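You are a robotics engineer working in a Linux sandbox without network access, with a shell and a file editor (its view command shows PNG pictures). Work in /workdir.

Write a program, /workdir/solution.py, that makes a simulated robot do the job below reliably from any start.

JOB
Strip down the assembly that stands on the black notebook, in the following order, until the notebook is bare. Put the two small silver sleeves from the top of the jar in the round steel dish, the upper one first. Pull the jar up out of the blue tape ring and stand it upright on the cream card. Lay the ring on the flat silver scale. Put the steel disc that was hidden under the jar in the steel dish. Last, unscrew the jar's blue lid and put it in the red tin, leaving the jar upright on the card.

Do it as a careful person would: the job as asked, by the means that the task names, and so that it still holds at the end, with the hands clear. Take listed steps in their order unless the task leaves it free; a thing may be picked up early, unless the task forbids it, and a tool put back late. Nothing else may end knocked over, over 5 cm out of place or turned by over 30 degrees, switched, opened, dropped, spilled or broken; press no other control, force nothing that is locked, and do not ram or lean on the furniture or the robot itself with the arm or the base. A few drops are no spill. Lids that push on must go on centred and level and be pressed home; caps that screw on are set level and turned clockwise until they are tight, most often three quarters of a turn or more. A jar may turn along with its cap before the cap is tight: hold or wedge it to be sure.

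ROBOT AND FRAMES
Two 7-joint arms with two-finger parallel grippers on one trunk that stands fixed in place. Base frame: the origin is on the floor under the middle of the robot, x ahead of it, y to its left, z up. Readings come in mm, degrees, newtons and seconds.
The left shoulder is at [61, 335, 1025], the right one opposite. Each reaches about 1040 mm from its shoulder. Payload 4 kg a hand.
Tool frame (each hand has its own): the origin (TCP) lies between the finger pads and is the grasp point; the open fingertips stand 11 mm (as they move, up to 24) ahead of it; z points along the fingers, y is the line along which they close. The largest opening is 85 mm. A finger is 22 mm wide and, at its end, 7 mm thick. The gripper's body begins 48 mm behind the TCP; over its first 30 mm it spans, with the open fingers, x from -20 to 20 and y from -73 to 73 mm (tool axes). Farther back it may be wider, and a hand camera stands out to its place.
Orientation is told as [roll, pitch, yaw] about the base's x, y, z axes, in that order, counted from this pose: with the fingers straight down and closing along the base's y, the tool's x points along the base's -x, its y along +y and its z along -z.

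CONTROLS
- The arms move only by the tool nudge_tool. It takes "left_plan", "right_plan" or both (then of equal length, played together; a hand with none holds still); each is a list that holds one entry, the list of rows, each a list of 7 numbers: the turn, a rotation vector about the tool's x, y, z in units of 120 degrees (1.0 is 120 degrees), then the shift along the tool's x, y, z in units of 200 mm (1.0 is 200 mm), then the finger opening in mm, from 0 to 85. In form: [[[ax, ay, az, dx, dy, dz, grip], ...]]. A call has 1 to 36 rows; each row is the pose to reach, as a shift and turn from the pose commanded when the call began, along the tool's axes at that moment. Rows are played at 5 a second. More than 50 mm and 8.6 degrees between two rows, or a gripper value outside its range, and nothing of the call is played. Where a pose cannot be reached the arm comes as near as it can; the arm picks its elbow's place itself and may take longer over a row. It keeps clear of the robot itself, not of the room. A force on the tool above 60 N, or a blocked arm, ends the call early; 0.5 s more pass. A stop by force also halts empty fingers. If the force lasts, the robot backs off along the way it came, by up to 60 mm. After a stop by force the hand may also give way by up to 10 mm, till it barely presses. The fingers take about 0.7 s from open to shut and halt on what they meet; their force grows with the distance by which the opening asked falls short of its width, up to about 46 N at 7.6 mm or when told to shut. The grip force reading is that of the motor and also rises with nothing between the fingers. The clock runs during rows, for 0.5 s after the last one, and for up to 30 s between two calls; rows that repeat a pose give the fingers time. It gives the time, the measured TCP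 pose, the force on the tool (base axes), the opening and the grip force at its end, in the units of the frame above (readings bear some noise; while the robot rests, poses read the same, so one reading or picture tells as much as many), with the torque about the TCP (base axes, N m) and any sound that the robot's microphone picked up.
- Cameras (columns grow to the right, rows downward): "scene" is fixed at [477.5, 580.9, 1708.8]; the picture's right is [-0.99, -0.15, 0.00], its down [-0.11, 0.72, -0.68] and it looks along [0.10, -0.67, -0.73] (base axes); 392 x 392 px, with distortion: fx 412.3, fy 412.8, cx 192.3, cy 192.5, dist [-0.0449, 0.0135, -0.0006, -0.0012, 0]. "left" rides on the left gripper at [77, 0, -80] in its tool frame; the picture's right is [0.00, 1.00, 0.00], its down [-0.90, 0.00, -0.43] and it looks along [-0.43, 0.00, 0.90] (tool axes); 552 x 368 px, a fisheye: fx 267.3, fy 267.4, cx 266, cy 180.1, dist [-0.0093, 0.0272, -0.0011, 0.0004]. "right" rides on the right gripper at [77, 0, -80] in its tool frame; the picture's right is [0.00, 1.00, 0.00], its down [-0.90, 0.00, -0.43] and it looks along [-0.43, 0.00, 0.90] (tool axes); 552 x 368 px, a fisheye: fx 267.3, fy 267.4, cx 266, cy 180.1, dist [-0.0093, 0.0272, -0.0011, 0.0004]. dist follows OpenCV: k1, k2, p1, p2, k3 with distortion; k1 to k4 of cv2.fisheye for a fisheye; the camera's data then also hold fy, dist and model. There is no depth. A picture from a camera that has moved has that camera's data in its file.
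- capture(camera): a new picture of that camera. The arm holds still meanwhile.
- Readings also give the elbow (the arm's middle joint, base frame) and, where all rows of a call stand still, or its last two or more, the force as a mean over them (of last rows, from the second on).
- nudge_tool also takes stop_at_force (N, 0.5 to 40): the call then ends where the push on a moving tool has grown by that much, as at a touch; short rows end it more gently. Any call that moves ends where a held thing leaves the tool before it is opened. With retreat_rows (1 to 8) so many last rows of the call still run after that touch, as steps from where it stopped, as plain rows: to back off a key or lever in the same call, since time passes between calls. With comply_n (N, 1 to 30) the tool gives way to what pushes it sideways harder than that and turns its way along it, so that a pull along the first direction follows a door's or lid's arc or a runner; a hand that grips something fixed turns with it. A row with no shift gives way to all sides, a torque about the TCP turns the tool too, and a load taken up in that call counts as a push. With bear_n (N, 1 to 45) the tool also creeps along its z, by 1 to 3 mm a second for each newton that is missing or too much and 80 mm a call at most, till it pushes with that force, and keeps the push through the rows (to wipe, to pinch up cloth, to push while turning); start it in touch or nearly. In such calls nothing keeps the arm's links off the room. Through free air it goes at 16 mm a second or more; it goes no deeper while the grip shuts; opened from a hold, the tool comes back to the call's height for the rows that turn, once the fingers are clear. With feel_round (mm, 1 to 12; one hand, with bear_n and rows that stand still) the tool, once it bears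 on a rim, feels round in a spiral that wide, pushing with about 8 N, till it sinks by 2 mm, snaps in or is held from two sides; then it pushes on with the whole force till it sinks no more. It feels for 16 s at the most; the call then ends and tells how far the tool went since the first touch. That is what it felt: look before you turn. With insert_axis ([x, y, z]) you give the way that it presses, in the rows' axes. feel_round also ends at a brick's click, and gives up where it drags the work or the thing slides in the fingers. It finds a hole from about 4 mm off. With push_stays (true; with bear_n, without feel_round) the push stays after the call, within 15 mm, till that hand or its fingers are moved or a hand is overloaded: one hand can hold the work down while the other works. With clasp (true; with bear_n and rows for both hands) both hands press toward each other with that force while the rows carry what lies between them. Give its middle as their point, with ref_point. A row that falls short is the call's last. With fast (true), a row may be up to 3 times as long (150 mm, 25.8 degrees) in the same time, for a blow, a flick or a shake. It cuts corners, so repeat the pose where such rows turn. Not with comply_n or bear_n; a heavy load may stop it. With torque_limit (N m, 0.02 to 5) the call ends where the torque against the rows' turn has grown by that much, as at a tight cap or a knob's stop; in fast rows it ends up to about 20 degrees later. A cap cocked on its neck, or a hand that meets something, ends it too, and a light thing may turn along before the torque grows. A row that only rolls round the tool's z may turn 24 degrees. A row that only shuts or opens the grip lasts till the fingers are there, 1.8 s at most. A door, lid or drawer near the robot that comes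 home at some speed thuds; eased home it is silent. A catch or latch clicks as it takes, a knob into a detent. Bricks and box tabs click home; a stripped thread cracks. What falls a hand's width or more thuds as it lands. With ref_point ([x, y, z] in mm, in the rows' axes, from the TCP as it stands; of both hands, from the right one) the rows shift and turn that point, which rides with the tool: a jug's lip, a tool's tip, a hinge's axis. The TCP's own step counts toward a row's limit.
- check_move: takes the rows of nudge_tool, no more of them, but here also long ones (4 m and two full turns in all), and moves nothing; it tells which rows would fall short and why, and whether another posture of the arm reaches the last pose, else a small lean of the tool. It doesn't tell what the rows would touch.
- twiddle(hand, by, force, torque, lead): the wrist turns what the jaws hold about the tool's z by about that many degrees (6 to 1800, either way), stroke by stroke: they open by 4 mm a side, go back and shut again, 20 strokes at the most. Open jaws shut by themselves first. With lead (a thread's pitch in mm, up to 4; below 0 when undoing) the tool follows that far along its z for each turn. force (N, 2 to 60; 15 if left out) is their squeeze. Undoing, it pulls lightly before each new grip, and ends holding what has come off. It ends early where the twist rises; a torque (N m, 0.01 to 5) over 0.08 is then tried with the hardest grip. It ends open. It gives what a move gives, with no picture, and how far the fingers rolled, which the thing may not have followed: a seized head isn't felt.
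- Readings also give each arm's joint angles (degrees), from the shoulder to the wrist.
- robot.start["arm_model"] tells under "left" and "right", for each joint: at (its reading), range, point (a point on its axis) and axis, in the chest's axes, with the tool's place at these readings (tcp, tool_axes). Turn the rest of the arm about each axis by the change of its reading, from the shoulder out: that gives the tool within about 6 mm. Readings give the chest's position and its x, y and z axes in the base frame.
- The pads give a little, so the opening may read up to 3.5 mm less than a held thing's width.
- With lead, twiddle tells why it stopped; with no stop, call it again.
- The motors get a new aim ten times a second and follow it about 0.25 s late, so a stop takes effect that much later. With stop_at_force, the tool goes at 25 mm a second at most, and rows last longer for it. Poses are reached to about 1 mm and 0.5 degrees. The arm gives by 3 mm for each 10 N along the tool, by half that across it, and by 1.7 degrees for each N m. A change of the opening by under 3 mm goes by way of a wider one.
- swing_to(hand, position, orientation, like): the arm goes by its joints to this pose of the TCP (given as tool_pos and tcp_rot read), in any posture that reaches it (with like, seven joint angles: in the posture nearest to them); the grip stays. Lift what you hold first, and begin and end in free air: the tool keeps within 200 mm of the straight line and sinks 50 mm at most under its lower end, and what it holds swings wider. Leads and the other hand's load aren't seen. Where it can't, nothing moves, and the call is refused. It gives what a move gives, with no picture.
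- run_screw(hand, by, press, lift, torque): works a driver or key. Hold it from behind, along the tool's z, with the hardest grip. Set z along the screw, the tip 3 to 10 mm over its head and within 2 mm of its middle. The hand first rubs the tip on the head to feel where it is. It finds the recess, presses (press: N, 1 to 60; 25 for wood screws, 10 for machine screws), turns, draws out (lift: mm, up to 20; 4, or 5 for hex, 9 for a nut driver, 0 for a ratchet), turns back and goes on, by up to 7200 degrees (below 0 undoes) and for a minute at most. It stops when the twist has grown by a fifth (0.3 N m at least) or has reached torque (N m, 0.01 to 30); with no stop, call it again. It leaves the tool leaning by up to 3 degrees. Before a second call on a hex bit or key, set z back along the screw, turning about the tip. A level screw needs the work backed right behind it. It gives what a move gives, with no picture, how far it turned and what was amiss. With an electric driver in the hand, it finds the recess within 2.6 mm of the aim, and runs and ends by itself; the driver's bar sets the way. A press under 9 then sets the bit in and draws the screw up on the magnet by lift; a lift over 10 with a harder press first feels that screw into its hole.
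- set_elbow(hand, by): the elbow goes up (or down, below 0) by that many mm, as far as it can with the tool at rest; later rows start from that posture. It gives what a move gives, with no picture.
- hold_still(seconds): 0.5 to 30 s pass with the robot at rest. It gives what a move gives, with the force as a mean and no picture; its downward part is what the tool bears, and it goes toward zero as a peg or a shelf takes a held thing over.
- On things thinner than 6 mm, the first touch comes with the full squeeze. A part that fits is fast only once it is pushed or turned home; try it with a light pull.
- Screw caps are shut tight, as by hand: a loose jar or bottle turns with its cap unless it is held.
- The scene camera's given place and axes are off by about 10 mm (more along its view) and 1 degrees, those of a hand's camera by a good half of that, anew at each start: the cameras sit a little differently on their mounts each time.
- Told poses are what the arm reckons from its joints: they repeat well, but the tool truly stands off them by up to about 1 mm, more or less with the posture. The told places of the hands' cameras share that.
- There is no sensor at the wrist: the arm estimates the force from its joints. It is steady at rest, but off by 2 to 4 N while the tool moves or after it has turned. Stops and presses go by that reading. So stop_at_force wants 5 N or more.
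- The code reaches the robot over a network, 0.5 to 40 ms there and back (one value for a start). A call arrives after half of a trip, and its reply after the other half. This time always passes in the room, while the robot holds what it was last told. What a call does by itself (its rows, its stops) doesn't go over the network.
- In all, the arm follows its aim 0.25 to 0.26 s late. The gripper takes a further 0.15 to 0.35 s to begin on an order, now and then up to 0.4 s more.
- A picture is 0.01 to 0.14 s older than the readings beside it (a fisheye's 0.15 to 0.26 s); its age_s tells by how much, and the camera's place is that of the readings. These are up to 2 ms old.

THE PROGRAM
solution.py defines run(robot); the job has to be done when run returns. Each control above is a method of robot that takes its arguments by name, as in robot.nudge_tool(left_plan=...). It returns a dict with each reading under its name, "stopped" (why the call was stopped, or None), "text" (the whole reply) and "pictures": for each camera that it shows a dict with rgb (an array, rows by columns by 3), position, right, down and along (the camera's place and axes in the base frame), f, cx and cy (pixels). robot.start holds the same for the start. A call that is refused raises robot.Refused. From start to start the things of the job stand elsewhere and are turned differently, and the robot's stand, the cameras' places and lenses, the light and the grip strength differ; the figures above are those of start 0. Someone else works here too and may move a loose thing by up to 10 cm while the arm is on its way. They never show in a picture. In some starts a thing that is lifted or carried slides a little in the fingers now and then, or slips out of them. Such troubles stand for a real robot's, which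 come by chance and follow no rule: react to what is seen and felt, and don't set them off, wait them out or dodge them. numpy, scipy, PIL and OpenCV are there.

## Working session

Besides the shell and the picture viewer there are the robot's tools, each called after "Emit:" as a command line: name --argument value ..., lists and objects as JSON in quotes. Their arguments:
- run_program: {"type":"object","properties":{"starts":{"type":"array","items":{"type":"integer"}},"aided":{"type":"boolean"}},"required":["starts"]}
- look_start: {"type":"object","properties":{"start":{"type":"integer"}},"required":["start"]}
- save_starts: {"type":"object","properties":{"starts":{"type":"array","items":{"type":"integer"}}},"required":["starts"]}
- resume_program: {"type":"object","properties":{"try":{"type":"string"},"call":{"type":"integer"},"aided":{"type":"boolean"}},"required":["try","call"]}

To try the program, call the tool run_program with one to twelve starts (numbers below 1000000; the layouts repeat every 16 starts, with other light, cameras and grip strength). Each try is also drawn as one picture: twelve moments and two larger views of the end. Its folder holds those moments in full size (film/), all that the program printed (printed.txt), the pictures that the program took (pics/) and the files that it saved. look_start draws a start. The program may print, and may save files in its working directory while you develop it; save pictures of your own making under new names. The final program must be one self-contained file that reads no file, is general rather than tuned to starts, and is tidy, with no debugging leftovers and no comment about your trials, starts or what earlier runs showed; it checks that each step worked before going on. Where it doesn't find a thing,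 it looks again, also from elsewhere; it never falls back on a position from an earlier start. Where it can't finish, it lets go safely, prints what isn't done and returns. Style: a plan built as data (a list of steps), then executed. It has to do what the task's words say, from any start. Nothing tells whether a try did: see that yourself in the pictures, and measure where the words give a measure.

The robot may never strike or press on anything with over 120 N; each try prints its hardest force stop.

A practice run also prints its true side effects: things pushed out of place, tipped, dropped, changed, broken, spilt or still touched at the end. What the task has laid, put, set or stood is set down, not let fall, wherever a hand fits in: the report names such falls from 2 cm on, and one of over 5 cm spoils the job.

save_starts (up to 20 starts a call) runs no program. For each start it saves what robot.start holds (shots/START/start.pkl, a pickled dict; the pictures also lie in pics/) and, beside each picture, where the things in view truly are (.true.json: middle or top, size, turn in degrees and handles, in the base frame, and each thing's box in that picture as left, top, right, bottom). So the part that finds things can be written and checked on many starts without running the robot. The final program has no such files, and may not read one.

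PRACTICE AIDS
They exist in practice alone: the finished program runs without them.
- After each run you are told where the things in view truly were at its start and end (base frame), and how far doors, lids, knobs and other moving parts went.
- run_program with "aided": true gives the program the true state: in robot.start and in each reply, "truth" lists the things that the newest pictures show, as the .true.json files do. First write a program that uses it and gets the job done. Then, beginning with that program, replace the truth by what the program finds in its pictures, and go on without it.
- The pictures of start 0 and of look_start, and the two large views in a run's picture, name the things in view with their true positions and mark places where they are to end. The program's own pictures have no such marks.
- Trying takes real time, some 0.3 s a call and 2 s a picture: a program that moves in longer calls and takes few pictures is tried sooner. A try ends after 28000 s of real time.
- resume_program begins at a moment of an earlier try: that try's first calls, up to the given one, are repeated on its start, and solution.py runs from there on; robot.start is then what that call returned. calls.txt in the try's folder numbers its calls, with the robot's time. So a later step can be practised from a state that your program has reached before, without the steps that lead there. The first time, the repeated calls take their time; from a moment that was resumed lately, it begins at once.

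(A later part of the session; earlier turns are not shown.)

Emit:
run_program --starts '[200000,211009,222018,233027,244036,255045,266054,277063,288073,299083,310092,321101]' --aided false

```text
start 200000: the program ran to its end; ended at 411 s after 240 calls; force stops 0; side effects: none; picture: runs/036_start200000/film.png
truly, at the start (base frame, mm): aluminium spacer middle [670.0, -6.0, 1046.0], turned -90.0 degrees; steel dish middle [661.0, 210.0, 918.0], turned 131.0 degrees; aluminium spacer middle [670.0, -6.0, 1026.0], turned -90.0 degrees; sample jar middle [670.0, -6.0, 969.0], turned -90.0 degrees; route card middle [526.0, -213.0, 900.0], turned 92.0 degrees; masking tape middle [670.0, -6.0, 925.0], turned -90.0 degrees; parts scale pan top [688.0, -366.0, 918.0], turned -90.0 degrees; steel disc middle [670.0, -6.0, 919.0], turned -90.0 degrees; reject tin middle [668.0, -197.0, 918.0], turned 101.0 degrees; parts scale tare button middle [584.0, -421.0, 919.0], slid to -0.0 (shut 0.0, open 2.0); jar lid middle [670.0, -6.0, 1009.0], turned -90.0 degrees; parts scale middle [670.0, -366.0, 909.0], turned -90.0 degrees; notebook middle [670.0, -6.0, 906.0], turned -90.0 degrees
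truly, at the end (base frame, mm): aluminium spacer middle [636.0, 203.0, 914.0], turned -68.0 degrees; steel dish middle [660.0, 210.0, 918.0], turned 131.0 degrees; aluminium spacer middle [641.0, 227.0, 914.0], turned -48.0 degrees; sample jar middle [526.0, -213.0, 944.0], turned -100.0 degrees; route card middle [526.0, -213.0, 900.0], turned 92.0 degrees; masking tape middle [685.0, -364.0, 930.0], turned -126.0 degrees; parts scale pan top [688.0, -366.0, 918.0], turned -90.0 degrees; steel disc middle [671.0, 209.0, 910.0], turned -68.0 degrees; reject tin middle [667.0, -198.0, 918.0], turned 101.0 degrees; parts scale tare button middle [584.0, -421.0, 919.0], slid to -0.0 (shut 0.0, open 2.0); parts scale middle [670.0, -366.0, 909.0], turned -90.0 degrees; vee block middle [790.0, 494.0, 914.0], turned -90.0 degrees; jar lid middle [667.0, -197.0, 911.0], turned -134.0 degrees; orange switch cable middle [913.0, -554.0, 1069.0]; sample stand middle [900.0, 494.0, 912.0], turned -90.0 degrees
truly, parts that move: parts scale tare button slides from 0 (shut) to 2 (open) mm: -0 at the start, -0 to -0 on the way, -0 at the end
The job is done.

start 211009: the program ran to its end; ended at 398 s after 236 calls; force stops 0; side effects: none; picture: runs/036_start211009/film.png
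truly, at the start (base frame, mm): aluminium spacer middle [627.0, 100.0, 1046.0], turned -90.0 degrees; steel dish middle [765.0, 391.0, 918.0], turned -66.0 degrees; aluminium spacer middle [627.0, 100.0, 1026.0], turned -90.0 degrees; sample jar middle [627.0, 100.0, 969.0], turned -90.0 degrees; route card middle [612.0, -61.0, 900.0], turned 180.0 degrees; masking tape middle [627.0, 100.0, 925.0], turned -90.0 degrees; parts scale pan top [645.0, -260.0, 918.0], turned -90.0 degrees; steel disc middle [627.0, 100.0, 919.0], turned -90.0 degrees; reject tin middle [808.0, -138.0, 918.0], turned 7.0 degrees; parts scale tare button middle [541.0, -315.0, 919.0], slid to -0.0 (shut 0.0, open 2.0); jar lid middle [627.0, 100.0, 1009.0], turned -90.0 degrees; parts scale middle [627.0, -260.0, 909.0], turned -90.0 degrees; notebook middle [627.0, 100.0, 906.0], turned -90.0 degrees
truly, at the end (base frame, mm): aluminium spacer middle [746.0, 369.0, 914.0], turned -72.0 degrees; steel dish middle [761.0, 390.0, 918.0], turned -65.0 degrees; aluminium spacer middle [736.0, 390.0, 914.0], turned -10.0 degrees; sample jar middle [611.0, -62.0, 944.0], turned -101.0 degrees; route card middle [612.0, -61.0, 900.0], turned -180.0 degrees; masking tape middle [642.0, -258.0, 930.0], turned -125.0 degrees; parts scale pan top [645.0, -260.0, 918.0], turned -90.0 degrees; steel disc middle [772.0, 396.0, 910.0], turned -40.0 degrees; reject tin middle [807.0, -138.0, 918.0], turned 7.0 degrees; parts scale tare button middle [541.0, -315.0, 919.0], slid to -0.0 (shut 0.0, open 2.0); parts scale middle [627.0, -260.0, 909.0], turned -90.0 degrees; orange switch cable middle [913.0, -504.0, 1069.0]; vee block middle [747.0, 600.0, 914.0], turned -90.0 degrees; notebook middle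 [627.0, 100.0, 906.0], turned -90.0 degrees; sample stand middle [857.0, 600.0, 912.0], turned -90.0 degrees; jar lid middle [807.0, -137.0, 911.0], turned -145.0 degrees
truly, parts that move: parts scale tare button slides from 0 (shut) to 2 (open) mm: -0 at the start, -0 to -0 on the way, -0 at the end; start button slides from 0 (shut) to 4 (open) mm: -0 at the start, -0 to -0 on the way, -0 at the end
The job is done.

start 222018: the program ran to its end; ended at 413 s after 240 calls; force stops 0; side effects: none; picture: runs/036_start222018/film.png
truly, at the start (base frame, mm): aluminium spacer middle [663.0, 150.0, 1046.0], turned -90.0 degrees; steel dish middle [679.0, 536.0, 918.0], turned -26.0 degrees; aluminium spacer middle [663.0, 150.0, 1026.0], turned -90.0 degrees; sample jar middle [663.0, 150.0, 969.0], turned -90.0 degrees; route card middle [603.0, 8.0, 900.0], turned -177.0 degrees; masking tape middle [663.0, 150.0, 925.0], turned -90.0 degrees; parts scale pan top [681.0, -210.0, 918.0], turned -90.0 degrees; steel disc middle [663.0, 150.0, 919.0], turned -90.0 degrees; reject tin middle [839.0, -123.0, 918.0], turned 81.0 degrees; jar lid middle [663.0, 150.0, 1009.0], turned -90.0 degrees; parts scale tare button middle [577.0, -265.0, 919.0], slid to -0.0 (shut 0.0, open 2.0); notebook middle [663.0, 150.0, 906.0], turned -90.0 degrees; parts scale middle [663.0, -210.0, 909.0], turned -90.0 degrees
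truly, at the end (base frame, mm): aluminium spacer middle [658.0, 517.0, 914.0], turned -57.0 degrees; steel dish middle [676.0, 536.0, 918.0], turned -26.0 degrees; aluminium spacer middle [651.0, 540.0, 914.0], turned -21.0 degrees; sample jar middle [603.0, 7.0, 944.0], turned -99.0 degrees; route card middle [603.0, 8.0, 900.0], turned -177.0 degrees; masking tape middle [676.0, -210.0, 930.0], turned -122.0 degrees; parts scale pan top [681.0, -210.0, 918.0], turned -90.0 degrees; steel disc middle [687.0, 539.0, 910.0], turned -55.0 degrees; reject tin middle [837.0, -125.0, 918.0], turned 82.0 degrees; parts scale tare button middle [577.0, -265.0, 919.0], slid to -0.0 (shut 0.0, open 2.0); parts scale middle [663.0, -210.0, 909.0], turned -90.0 degrees; notebook middle [663.0, 150.0, 906.0], turned -90.0 degrees; orange switch cable middle [963.0, -454.0, 1069.0]; vee block middle [783.0, 650.0, 914.0], turned -90.0 degrees; start button middle [845.0, -662.0, 962.0], slid to -0.0 (shut 0.0, open 4.0); jar lid middle [838.0, -123.0, 911.0], turned -91.0 degrees
truly, parts that move: parts scale tare button slides from 0 (shut) to 2 (open) mm: -0 at the start, -0 to -0 on the way, -0 at the end; start button slides from 0 (shut) to 4 (open) mm: -0 at the start, -0 to -0 on the way, -0 at the end; focus button slides from 0 (shut) to 4 (open) mm: -0 at the start, -0 to -0 on the way, -0 at the end
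The job is done.

start 233027: the program ran to its end; ended at 398 s after 236 calls; force stops 0; side effects: none; picture: runs/036_start233027/film.png
truly, at the start (base frame, mm): aluminium spacer middle [670.0, 11.0, 1046.0], turned -90.0 degrees; steel dish middle [779.0, 303.0, 918.0], turned -29.0 degrees; aluminium spacer middle [670.0, 11.0, 1026.0], turned -90.0 degrees; sample jar middle [670.0, 11.0, 969.0], turned -90.0 degrees; route card middle [643.0, -136.0, 900.0], turned -11.0 degrees; masking tape middle [670.0, 11.0, 925.0], turned -90.0 degrees; parts scale pan top [688.0, -349.0, 918.0], turned -90.0 degrees; steel disc middle [670.0, 11.0, 919.0], turned -90.0 degrees; reject tin middle [788.0, -153.0, 918.0], turned 121.0 degrees; jar lid middle [670.0, 11.0, 1009.0], turned -90.0 degrees; notebook middle [670.0, 11.0, 906.0], turned -90.0 degrees; parts scale tare button middle [584.0, -404.0, 919.0], slid to -0.0 (shut 0.0, open 2.0)
truly, at the end (base frame, mm): aluminium spacer middle [758.0, 323.0, 914.0], turned -59.0 degrees; steel dish middle [775.0, 304.0, 918.0], turned -29.0 degrees; aluminium spacer middle [749.0, 300.0, 914.0], turned -117.0 degrees; sample jar middle [643.0, -137.0, 944.0], turned -100.0 degrees; route card middle [643.0, -136.0, 900.0], turned -11.0 degrees; masking tape middle [685.0, -348.0, 930.0], turned -125.0 degrees; parts scale pan top [688.0, -349.0, 918.0], turned -90.0 degrees; steel disc middle [786.0, 300.0, 910.0], turned -82.0 degrees; reject tin middle [787.0, -152.0, 918.0], turned 121.0 degrees; parts scale tare button middle [584.0, -404.0, 919.0], slid to -0.0 (shut 0.0, open 2.0); parts scale middle [670.0, -349.0, 909.0], turned -90.0 degrees; vee block middle [790.0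, 511.0, 914.0], turned -90.0 degrees; orange switch cable middle [913.0, -554.0, 1069.0]; aluminium tag middle [775.0, 611.0, 901.0], turned -93.0 degrees; jar lid middle [787.0, -153.0, 911.0], turned -139.0 degrees; sample stand middle [900.0, 511.0, 912.0], turned -90.0 degrees
truly, parts that move: parts scale tare button slides from 0 (shut) to 2 (open) mm: -0 at the start, -0 to -0 on the way, -0 at the end
The job is done.

start 244036: the program ran to its end; ended at 401 s after 237 calls; force stops 0; side effects: none; picture: runs/036_start244036/film.png
truly, at the start (base frame, mm): aluminium spacer middle [569.0, 100.0, 1046.0], turned -90.0 degrees; steel dish middle [637.0, 402.0, 918.0], turned 4.0 degrees; aluminium spacer middle [569.0, 100.0, 1026.0], turned -90.0 degrees; sample jar middle [569.0, 100.0, 969.0], turned -90.0 degrees; route card middle [525.0, -60.0, 900.0], turned -16.0 degrees; masking tape middle [569.0, 100.0, 925.0], turned -90.0 degrees; parts scale pan top [587.0, -260.0, 918.0], turned -90.0 degrees; steel disc middle [569.0, 100.0, 919.0], turned -90.0 degrees; reject tin middle [726.0, -90.0, 918.0], turned -97.0 degrees; jar lid middle [569.0, 100.0, 1009.0], turned -90.0 degrees; parts scale tare button middle [483.0, -315.0, 919.0], slid to -0.0 (shut 0.0, open 2.0); notebook middle [569.0, 100.0, 906.0], turned -90.0 degrees; parts scale middle [569.0, -260.0, 909.0], turned -90.0 degrees
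truly, at the end (base frame, mm): aluminium spacer middle [612.0, 386.0, 914.0], turned -60.0 degrees; steel dish middle [634.0, 400.0, 918.0], turned 4.0 degrees; aluminium spacer middle [610.0, 410.0, 914.0], turned -35.0 degrees; sample jar middle [523.0, -59.0, 944.0], turned -96.0 degrees; route card middle [525.0, -60.0, 900.0], turned -16.0 degrees; masking tape middle [583.0, -258.0, 930.0], turned -127.0 degrees; parts scale pan top [587.0, -260.0, 918.0], turned -90.0 degrees; steel disc middle [645.0, 402.0, 910.0], turned -59.0 degrees; reject tin middle [725.0, -90.0, 918.0], turned -97.0 degrees; parts scale tare button middle [483.0, -315.0, 919.0], slid to -0.0 (shut 0.0, open 2.0); parts scale middle [569.0, -260.0, 909.0], turned -90.0 degrees; orange switch cable middle [863.0, -504.0, 1069.0]; vee block middle [689.0, 600.0, 914.0], turned -90.0 degrees; sample stand middle [799.0, 600.0, 912.0], turned -90.0 degrees; notebook middle [569.0, 100.0, 906.0], turned -90.0 degrees; start button middle [745.0, -712.0, 962.0], slid to -0.0 (shut 0.0, open 4.0)
truly, parts that move: parts scale tare button slides from 0 (shut) to 2 (open) mm: -0 at the start, -0 to -0 on the way, -0 at the end; start button slides from 0 (shut) to 4 (open) mm: -0 at the start, -0 to -0 on the way, -0 at the end; laser switch turns from 0 (shut) to 90 (open) degrees: 90 at the start, 90 to 90 on the way, 90 at the end; focus button slides from 0 (shut) to 4 (open) mm: -0 at the start, -0 to -0 on the way, -0 at the end
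The job is done.

start 255045: the program ran to its end; ended at 403 s after 239 calls; force stops 0; side effects: none; picture: runs/036_start255045/film.png
truly, at the start (base frame, mm): aluminium spacer middle [670.0, 175.0, 1046.0], turned -90.0 degrees; steel dish middle [813.0, 540.0, 918.0], turned 148.0 degrees; aluminium spacer middle [670.0, 175.0, 1026.0], turned -90.0 degrees; sample jar middle [670.0, 175.0, 969.0], turned -90.0 degrees; route card middle [542.0, 4.0, 900.0], turned 108.0 degrees; masking tape middle [670.0, 175.0, 925.0], turned -90.0 degrees; parts scale pan top [688.0, -185.0, 918.0], turned -90.0 degrees; steel disc middle [670.0, 175.0, 919.0], turned -90.0 degrees; reject tin middle [723.0, -5.0, 918.0], turned 5.0 degrees; parts scale tare button middle [584.0, -240.0, 919.0], slid to -0.0 (shut 0.0, open 2.0); parts scale middle [670.0, -185.0, 909.0], turned -90.0 degrees; jar lid middle [670.0, 175.0, 1009.0], turned -90.0 degrees
truly, at the end (base frame, mm): aluminium spacer middle [790.0, 521.0, 914.0], turned -58.0 degrees; steel dish middle [809.0, 539.0, 918.0], turned 148.0 degrees; aluminium spacer middle [783.0, 544.0, 914.0], turned -29.0 degrees; sample jar middle [540.0, 1.0, 944.0], turned -91.0 degrees; route card middle [542.0, 4.0, 900.0], turned 108.0 degrees; masking tape middle [683.0, -183.0, 930.0], turned -121.0 degrees; parts scale pan top [688.0, -185.0, 918.0], turned -90.0 degrees; steel disc middle [820.0, 543.0, 910.0], turned -58.0 degrees; reject tin middle [721.0, -5.0, 918.0], turned 5.0 degrees; parts scale tare button middle [584.0, -240.0, 919.0], slid to -0.0 (shut 0.0, open 2.0); orange switch cable middle [913.0, -454.0, 1069.0]; parts scale middle [670.0, -185.0, 909.0], turned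 -90.0 degrees; notebook middle [670.0, 175.0, 906.0], turned -90.0 degrees; start button middle [795.0, -662.0, 962.0], slid to -0.0 (shut 0.0, open 4.0); vee block middle [790.0, 675.0, 914.0], turned -90.0 degrees; focus button middle [795.0, -720.0, 962.0], slid to -0.0 (shut 0.0, open 4.0)
truly, parts that move: parts scale tare button slides from 0 (shut) to 2 (open) mm: -0 at the start, -0 to -0 on the way, -0 at the end; start button slides from 0 (shut) to 4 (open) mm: -0 at the start, -0 to -0 on the way, -0 at the end; focus button slides from 0 (shut) to 4 (open) mm: -0 at the start, -0 to -0 on the way, -0 at the end; laser switch turns from 0 (shut) to 90 (open) degrees: 90 at the start, 90 to 90 on the way, 90 at the end
The job is done.

start 266054: the program ran to its end; ended at 405 s after 236 calls; force stops 0; side effects: none; picture: runs/036_start266054/film.png
truly, at the start (base frame, mm): aluminium spacer middle [670.0, -2.0, 1046.0], turned -90.0 degrees; steel dish middle [612.0, 338.0, 918.0], turned -79.0 degrees; aluminium spacer middle [670.0, -2.0, 1026.0], turned -90.0 degrees; sample jar middle [670.0, -2.0, 969.0], turned -90.0 degrees; route card middle [624.0, -187.0, 900.0], turned 167.0 degrees; masking tape middle [670.0, -2.0, 925.0], turned -90.0 degrees; parts scale pan top [688.0, -362.0, 918.0], turned -90.0 degrees; steel disc middle [670.0, -2.0, 919.0], turned -90.0 degrees; reject tin middle [793.0, -150.0, 918.0], turned -72.0 degrees; jar lid middle [670.0, -2.0, 1009.0], turned -90.0 degrees
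truly, at the end (base frame, mm): aluminium spacer middle [589.0, 325.0, 914.0], turned -58.0 degrees; steel dish middle [612.0, 338.0, 918.0], turned -78.0 degrees; aluminium spacer middle [588.0, 350.0, 914.0], turned -37.0 degrees; sample jar middle [626.0, -189.0, 944.0], turned -99.0 degrees; route card middle [624.0, -187.0, 900.0], turned 167.0 degrees; masking tape middle [686.0, -360.0, 930.0], turned -125.0 degrees; parts scale pan top [688.0, -362.0, 918.0], turned -90.0 degrees; steel disc middle [622.0, 337.0, 910.0], turned -60.0 degrees; reject tin middle [792.0, -150.0, 918.0], turned -71.0 degrees; parts scale tare button middle [584.0, -417.0, 919.0], slid to -0.0 (shut 0.0, open 2.0); parts scale middle [670.0, -362.0, 909.0], turned -90.0 degrees; vee block middle [790.0, 498.0, 914.0], turned -90.0 degrees; orange switch cable middle [913.0, -554.0, 1069.0]; aluminium tag middle [775.0, 598.0, 901.0], turned -93.0 degrees; jar lid middle [789.0, -151.0, 911.0], turned -139.0 degrees; aluminium tag middle [830.0, 598.0, 901.0], turned -89.0 degrees
truly, parts that move: parts scale tare button slides from 0 (shut) to 2 (open) mm: -0 at the start, -0 to -0 on the way, -0 at the end
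The job is done.

start 277063: the program ran to its end; ended at 405 s after 240 calls; force stops 0; side effects: none; picture: runs/036_start277063/film.png
truly, at the start (base frame, mm): aluminium spacer middle [651.0, 150.0, 1046.0], turned -90.0 degrees; steel dish middle [696.0, 390.0, 918.0], turned -137.0 degrees; aluminium spacer middle [651.0, 150.0, 1026.0], turned -90.0 degrees; sample jar middle [651.0, 150.0, 969.0], turned -90.0 degrees; route card middle [612.0, -7.0, 900.0], turned -58.0 degrees; masking tape middle [651.0, 150.0, 925.0], turned -90.0 degrees; parts scale pan top [669.0, -210.0, 918.0], turned -90.0 degrees; steel disc middle [651.0, 150.0, 919.0], turned -90.0 degrees; reject tin middle [823.0, 49.0, 918.0], turned -90.0 degrees; jar lid middle [651.0, 150.0, 1009.0], turned -90.0 degrees; notebook middle [651.0, 150.0, 906.0], turned -90.0 degrees; parts scale tare button middle [565.0, -265.0, 919.0], slid to -0.0 (shut 0.0, open 2.0); parts scale middle [651.0, -210.0, 909.0], turned -90.0 degrees
truly, at the end (base frame, mm): aluminium spacer middle [672.0, 375.0, 914.0], turned -70.0 degrees; steel dish middle [693.0, 389.0, 918.0], turned -137.0 degrees; aluminium spacer middle [669.0, 399.0, 914.0], turned -32.0 degrees; sample jar middle [613.0, -6.0, 944.0], turned -103.0 degrees; route card middle [612.0, -7.0, 900.0], turned -58.0 degrees; masking tape middle [666.0, -208.0, 930.0], turned -122.0 degrees; parts scale pan top [669.0, -210.0, 918.0], turned -90.0 degrees; steel disc middle [705.0, 391.0, 910.0], turned -66.0 degrees; reject tin middle [822.0, 48.0, 918.0], turned -90.0 degrees; parts scale tare button middle [565.0, -265.0, 919.0], slid to -0.0 (shut 0.0, open 2.0); parts scale middle [651.0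, -210.0, 909.0], turned -90.0 degrees; notebook middle [651.0, 150.0, 906.0], turned -90.0 degrees; orange switch cable middle [963.0, -454.0, 1069.0]; vee block middle [771.0, 650.0, 914.0], turned -90.0 degrees; start button middle [845.0, -662.0, 962.0], slid to -0.0 (shut 0.0, open 4.0); focus button middle [845.0, -720.0, 962.0], slid to -0.0 (shut 0.0, open 4.0)
truly, parts that move: parts scale tare button slides from 0 (shut) to 2 (open) mm: -0 at the start, -0 to -0 on the way, -0 at the end; start button slides from 0 (shut) to 4 (open) mm: -0 at the start, -0 to -0 on the way, -0 at the end; focus button slides from 0 (shut) to 4 (open) mm: -0 at the start, -0 to -0 on the way, -0 at the end
The job is done.

start 288073: the program ran to its end; ended at 397 s after 236 calls; force stops 0; side effects: none; picture: runs/036_start288073/film.png
truly, at the start (base frame, mm): aluminium spacer middle [709.0, 50.0, 1046.0], turned -90.0 degrees; steel dish middle [588.0, 226.0, 918.0], turned 43.0 degrees; aluminium spacer middle [709.0, 50.0, 1026.0], turned -90.0 degrees; sample jar middle [709.0, 50.0, 969.0], turned -90.0 degrees; route card middle [546.0, -167.0, 900.0], turned -88.0 degrees; masking tape middle [709.0, 50.0, 925.0], turned -90.0 degrees; parts scale pan top [727.0, -310.0, 918.0], turned -90.0 degrees; steel disc middle [709.0, 50.0, 919.0], turned -90.0 degrees; reject tin middle [726.0, -136.0, 918.0], turned 54.0 degrees; jar lid middle [709.0, 50.0, 1009.0], turned -90.0 degrees
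truly, at the end (base frame, mm): aluminium spacer middle [560.0, 221.0, 914.0], turned -86.0 degrees; steel dish middle [585.0, 228.0, 918.0], turned 44.0 degrees; aluminium spacer middle [566.0, 245.0, 914.0], turned -52.0 degrees; sample jar middle [545.0, -166.0, 944.0], turned -101.0 degrees; route card middle [546.0, -167.0, 900.0], turned -88.0 degrees; masking tape middle [723.0, -309.0, 930.0], turned -122.0 degrees; parts scale pan top [727.0, -310.0, 918.0], turned -90.0 degrees; steel disc middle [597.0, 225.0, 910.0], turned -79.0 degrees; reject tin middle [725.0, -136.0, 918.0], turned 54.0 degrees; parts scale tare button middle [623.0, -365.0, 919.0], slid to -0.0 (shut 0.0, open 2.0); parts scale middle [709.0, -310.0, 909.0], turned -90.0 degrees; orange switch cable middle [913.0, -554.0, 1069.0]; vee block middle [829.0, 550.0, 914.0], turned -90.0 degrees; jar lid middle [725.0, -135.0, 911.0], turned -133.0 degrees; aluminium tag middle [814.0, 650.0, 901.0], turned -93.0 degrees; notebook middle [709.0, 50.0, 906.0], turned -90.0 degrees
truly, parts that move: parts scale tare button slides from 0 (shut) to 2 (open) mm: -0 at the start, -0 to -0 on the way, -0 at the end
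The job is done.

start 299083: the program ran to its end; ended at 400 s after 237 calls; force stops 0; side effects: none; picture: runs/036_start299083/film.png
truly, at the start (base frame, mm): aluminium spacer middle [672.0, 150.0, 1046.0], turned -90.0 degrees; steel dish middle [851.0, 203.0, 918.0], turned -113.0 degrees; aluminium spacer middle [672.0, 150.0, 1026.0], turned -90.0 degrees; sample jar middle [672.0, 150.0, 969.0], turned -90.0 degrees; route card middle [608.0, -16.0, 900.0], turned -165.0 degrees; masking tape middle [672.0, 150.0, 925.0], turned -90.0 degrees; parts scale pan top [690.0, -210.0, 918.0], turned -90.0 degrees; steel disc middle [672.0, 150.0, 919.0], turned -90.0 degrees; reject tin middle [842.0, 42.0, 918.0], turned 12.0 degrees; jar lid middle [672.0, 150.0, 1009.0], turned -90.0 degrees; parts scale tare button middle [586.0, -265.0, 919.0], slid to -0.0 (shut 0.0, open 2.0); notebook middle [672.0, 150.0, 906.0], turned -90.0 degrees; parts scale middle [672.0, -210.0, 909.0], turned -90.0 degrees
truly, at the end (base frame, mm): aluminium spacer middle [829.0, 222.0, 914.0], turned -81.0 degrees; steel dish middle [847.0, 204.0, 918.0], turned -114.0 degrees; aluminium spacer middle [821.0, 198.0, 914.0], turned -116.0 degrees; sample jar middle [606.0, -17.0, 944.0], turned -99.0 degrees; route card middle [608.0, -16.0, 900.0], turned -165.0 degrees; masking tape middle [686.0, -208.0, 930.0], turned -122.0 degrees; parts scale pan top [690.0, -210.0, 918.0], turned -90.0 degrees; steel disc middle [857.0, 201.0, 910.0], turned -90.0 degrees; reject tin middle [841.0, 42.0, 918.0], turned 11.0 degrees; parts scale tare button middle [586.0, -265.0, 919.0], slid to -0.0 (shut 0.0, open 2.0); parts scale middle [672.0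, -210.0, 909.0], turned -90.0 degrees; notebook middle [672.0, 150.0, 906.0], turned -90.0 degrees; orange switch cable middle [963.0, -454.0, 1069.0]; vee block middle [792.0, 650.0, 914.0], turned -90.0 degrees; start button middle [845.0, -662.0, 962.0], slid to -0.0 (shut 0.0, open 4.0); focus button middle [845.0, -720.0, 962.0], slid to -0.0 (shut 0.0, open 4.0)
truly, parts that move: parts scale tare button slides from 0 (shut) to 2 (open) mm: -0 at the start, -0 to -0 on the way, -0 at the end; start button slides from 0 (shut) to 4 (open) mm: -0 at the start, -0 to -0 on the way, -0 at the end; focus button slides from 0 (shut) to 4 (open) mm: -0 at the start, -0 to -0 on the way, -0 at the end
The job is done.

start 310092: the program ran to its end; ended at 464 s after 261 calls; force stops 0; side effects: none; picture: runs/036_start310092/film.png
truly, at the start (base frame, mm): aluminium spacer middle [611.0, 100.0, 1046.0], turned -90.0 degrees; steel dish middle [614.0, 406.0, 918.0], turned -73.0 degrees; aluminium spacer middle [611.0, 100.0, 1026.0], turned -90.0 degrees; sample jar middle [611.0, 100.0, 969.0], turned -90.0 degrees; route card middle [764.0, -55.0, 900.0], turned 172.0 degrees; masking tape middle [611.0, 100.0, 925.0], turned -90.0 degrees; parts scale pan top [629.0, -260.0, 918.0], turned -90.0 degrees; steel disc middle [611.0, 100.0, 919.0], turned -90.0 degrees; reject tin middle [799.0, -222.0, 918.0], turned 79.0 degrees; parts scale tare button middle [525.0, -315.0, 919.0], slid to -0.0 (shut 0.0, open 2.0); jar lid middle [611.0, 100.0, 1009.0], turned -90.0 degrees; parts scale middle [611.0, -260.0, 909.0], turned -90.0 degrees; notebook middle [611.0, 100.0, 906.0], turned -90.0 degrees
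truly, at the end (base frame, mm): aluminium spacer middle [591.0, 390.0, 914.0], turned -66.0 degrees; steel dish middle [612.0, 405.0, 918.0], turned -73.0 degrees; aluminium spacer middle [588.0, 414.0, 914.0], turned -32.0 degrees; sample jar middle [764.0, -56.0, 944.0], turned -106.0 degrees; route card middle [765.0, -55.0, 900.0], turned 173.0 degrees; masking tape middle [625.0, -259.0, 930.0], turned -125.0 degrees; parts scale pan top [629.0, -260.0, 918.0], turned -90.0 degrees; steel disc middle [623.0, 406.0, 910.0], turned -61.0 degrees; reject tin middle [799.0, -222.0, 918.0], turned 78.0 degrees; parts scale tare button middle [525.0, -315.0, 919.0], slid to -0.0 (shut 0.0, open 2.0); parts scale middle [611.0, -260.0, 909.0], turned -90.0 degrees; vee block middle [731.0, 600.0, 914.0], turned -90.0 degrees; orange switch cable middle [913.0, -504.0, 1069.0]; jar lid middle [797.0, -221.0, 911.0], turned -153.0 degrees; notebook middle [611.0, 100.0, 906.0], turned -90.0 degrees; sample stand middle [841.0, 600.0, 912.0], turned -90.0 degrees
truly, parts that move: parts scale tare button slides from 0 (shut) to 2 (open) mm: -0 at the start, -0 to -0 on the way, -0 at the end; start button slides from 0 (shut) to 4 (open) mm: -0 at the start, -0 to -0 on the way, -0 at the end
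The job is done.

start 321101: the program ran to its end; ended at 402 s after 236 calls; force stops 0; side effects: none; picture: runs/036_start321101/film.png
truly, at the start (base frame, mm): aluminium spacer middle [657.0, 50.0, 1046.0], turned -90.0 degrees; steel dish middle [712.0, 191.0, 918.0], turned -92.0 degrees; aluminium spacer middle [657.0, 50.0, 1026.0], turned -90.0 degrees; sample jar middle [657.0, 50.0, 969.0], turned -90.0 degrees; route card middle [492.0, -90.0, 900.0], turned 2.0 degrees; masking tape middle [657.0, 50.0, 925.0], turned -90.0 degrees; parts scale pan top [675.0, -310.0, 918.0], turned -90.0 degrees; steel disc middle [657.0, 50.0, 919.0], turned -90.0 degrees; reject tin middle [685.0, -154.0, 918.0], turned -1.0 degrees; jar lid middle [657.0, 50.0, 1009.0], turned -90.0 degrees; parts scale tare button middle [571.0, -365.0, 919.0], slid to -0.0 (shut 0.0, open 2.0); notebook middle [657.0, 50.0, 906.0], turned -90.0 degrees
truly, at the end (base frame, mm): aluminium spacer middle [691.0, 212.0, 914.0], turned -84.0 degrees; steel dish middle [707.0, 193.0, 918.0], turned -93.0 degrees; aluminium spacer middle [681.0, 190.0, 914.0], turned -122.0 degrees; sample jar middle [491.0, -91.0, 944.0], turned -94.0 degrees; route card middle [492.0, -90.0, 900.0], turned 2.0 degrees; masking tape middle [673.0, -308.0, 930.0], turned -123.0 degrees; parts scale pan top [675.0, -310.0, 918.0], turned -90.0 degrees; steel disc middle [718.0, 188.0, 910.0], turned -88.0 degrees; reject tin middle [684.0, -154.0, 918.0], turned -2.0 degrees; parts scale tare button middle [571.0, -365.0, 919.0], slid to -0.0 (shut 0.0, open 2.0); parts scale middle [657.0, -310.0, 909.0], turned -90.0 degrees; orange switch cable middle [863.0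, -554.0, 1069.0]; vee block middle [777.0, 550.0, 914.0], turned -90.0 degrees; jar lid middle [683.0, -154.0, 911.0], turned -129.0 degrees; aluminium tag middle [762.0, 650.0, 901.0], turned -93.0 degrees; aluminium tag middle [817.0, 650.0, 901.0], turned -89.0 degrees
truly, parts that move: parts scale tare button slides from 0 (shut) to 2 (open) mm: -0 at the start, -0 to -0 on the way, -0 at the end; start button slides from 0 (shut) to 4 (open) mm: -0 at the start, -0 to -0 on the way, -0 at the end
The job is done.
```

```bash
cd /workdir && cmp solution.py dev/main_034.py && cmp solution.py runs/036_start200000/solution.py && echo same && grep -cE "open\(|pickle|truth|trace" solution.py; python3 - <<'E'
import glob
from PIL import Image, ImageDraw
W=Image.new('RGB',(4*276,184))
for i,s in enumerate((244036,255045,277063,299083)):
    p=sorted(glob.glob(f'runs/036_start{s}/pics/*.png'))
    im=Image.open(p[-2]).convert('RGB').resize((276,184)); ImageDraw.Draw(im).text((30,4),str(s),fill='red')
    W.paste(im,(i*276,0))
W.save('m2.png')
E
```

```text
same
0
```

View /workdir/m2.png

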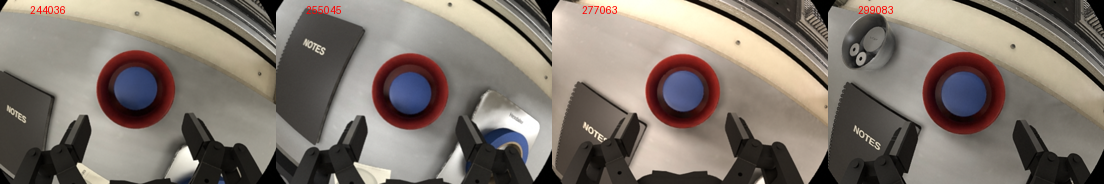

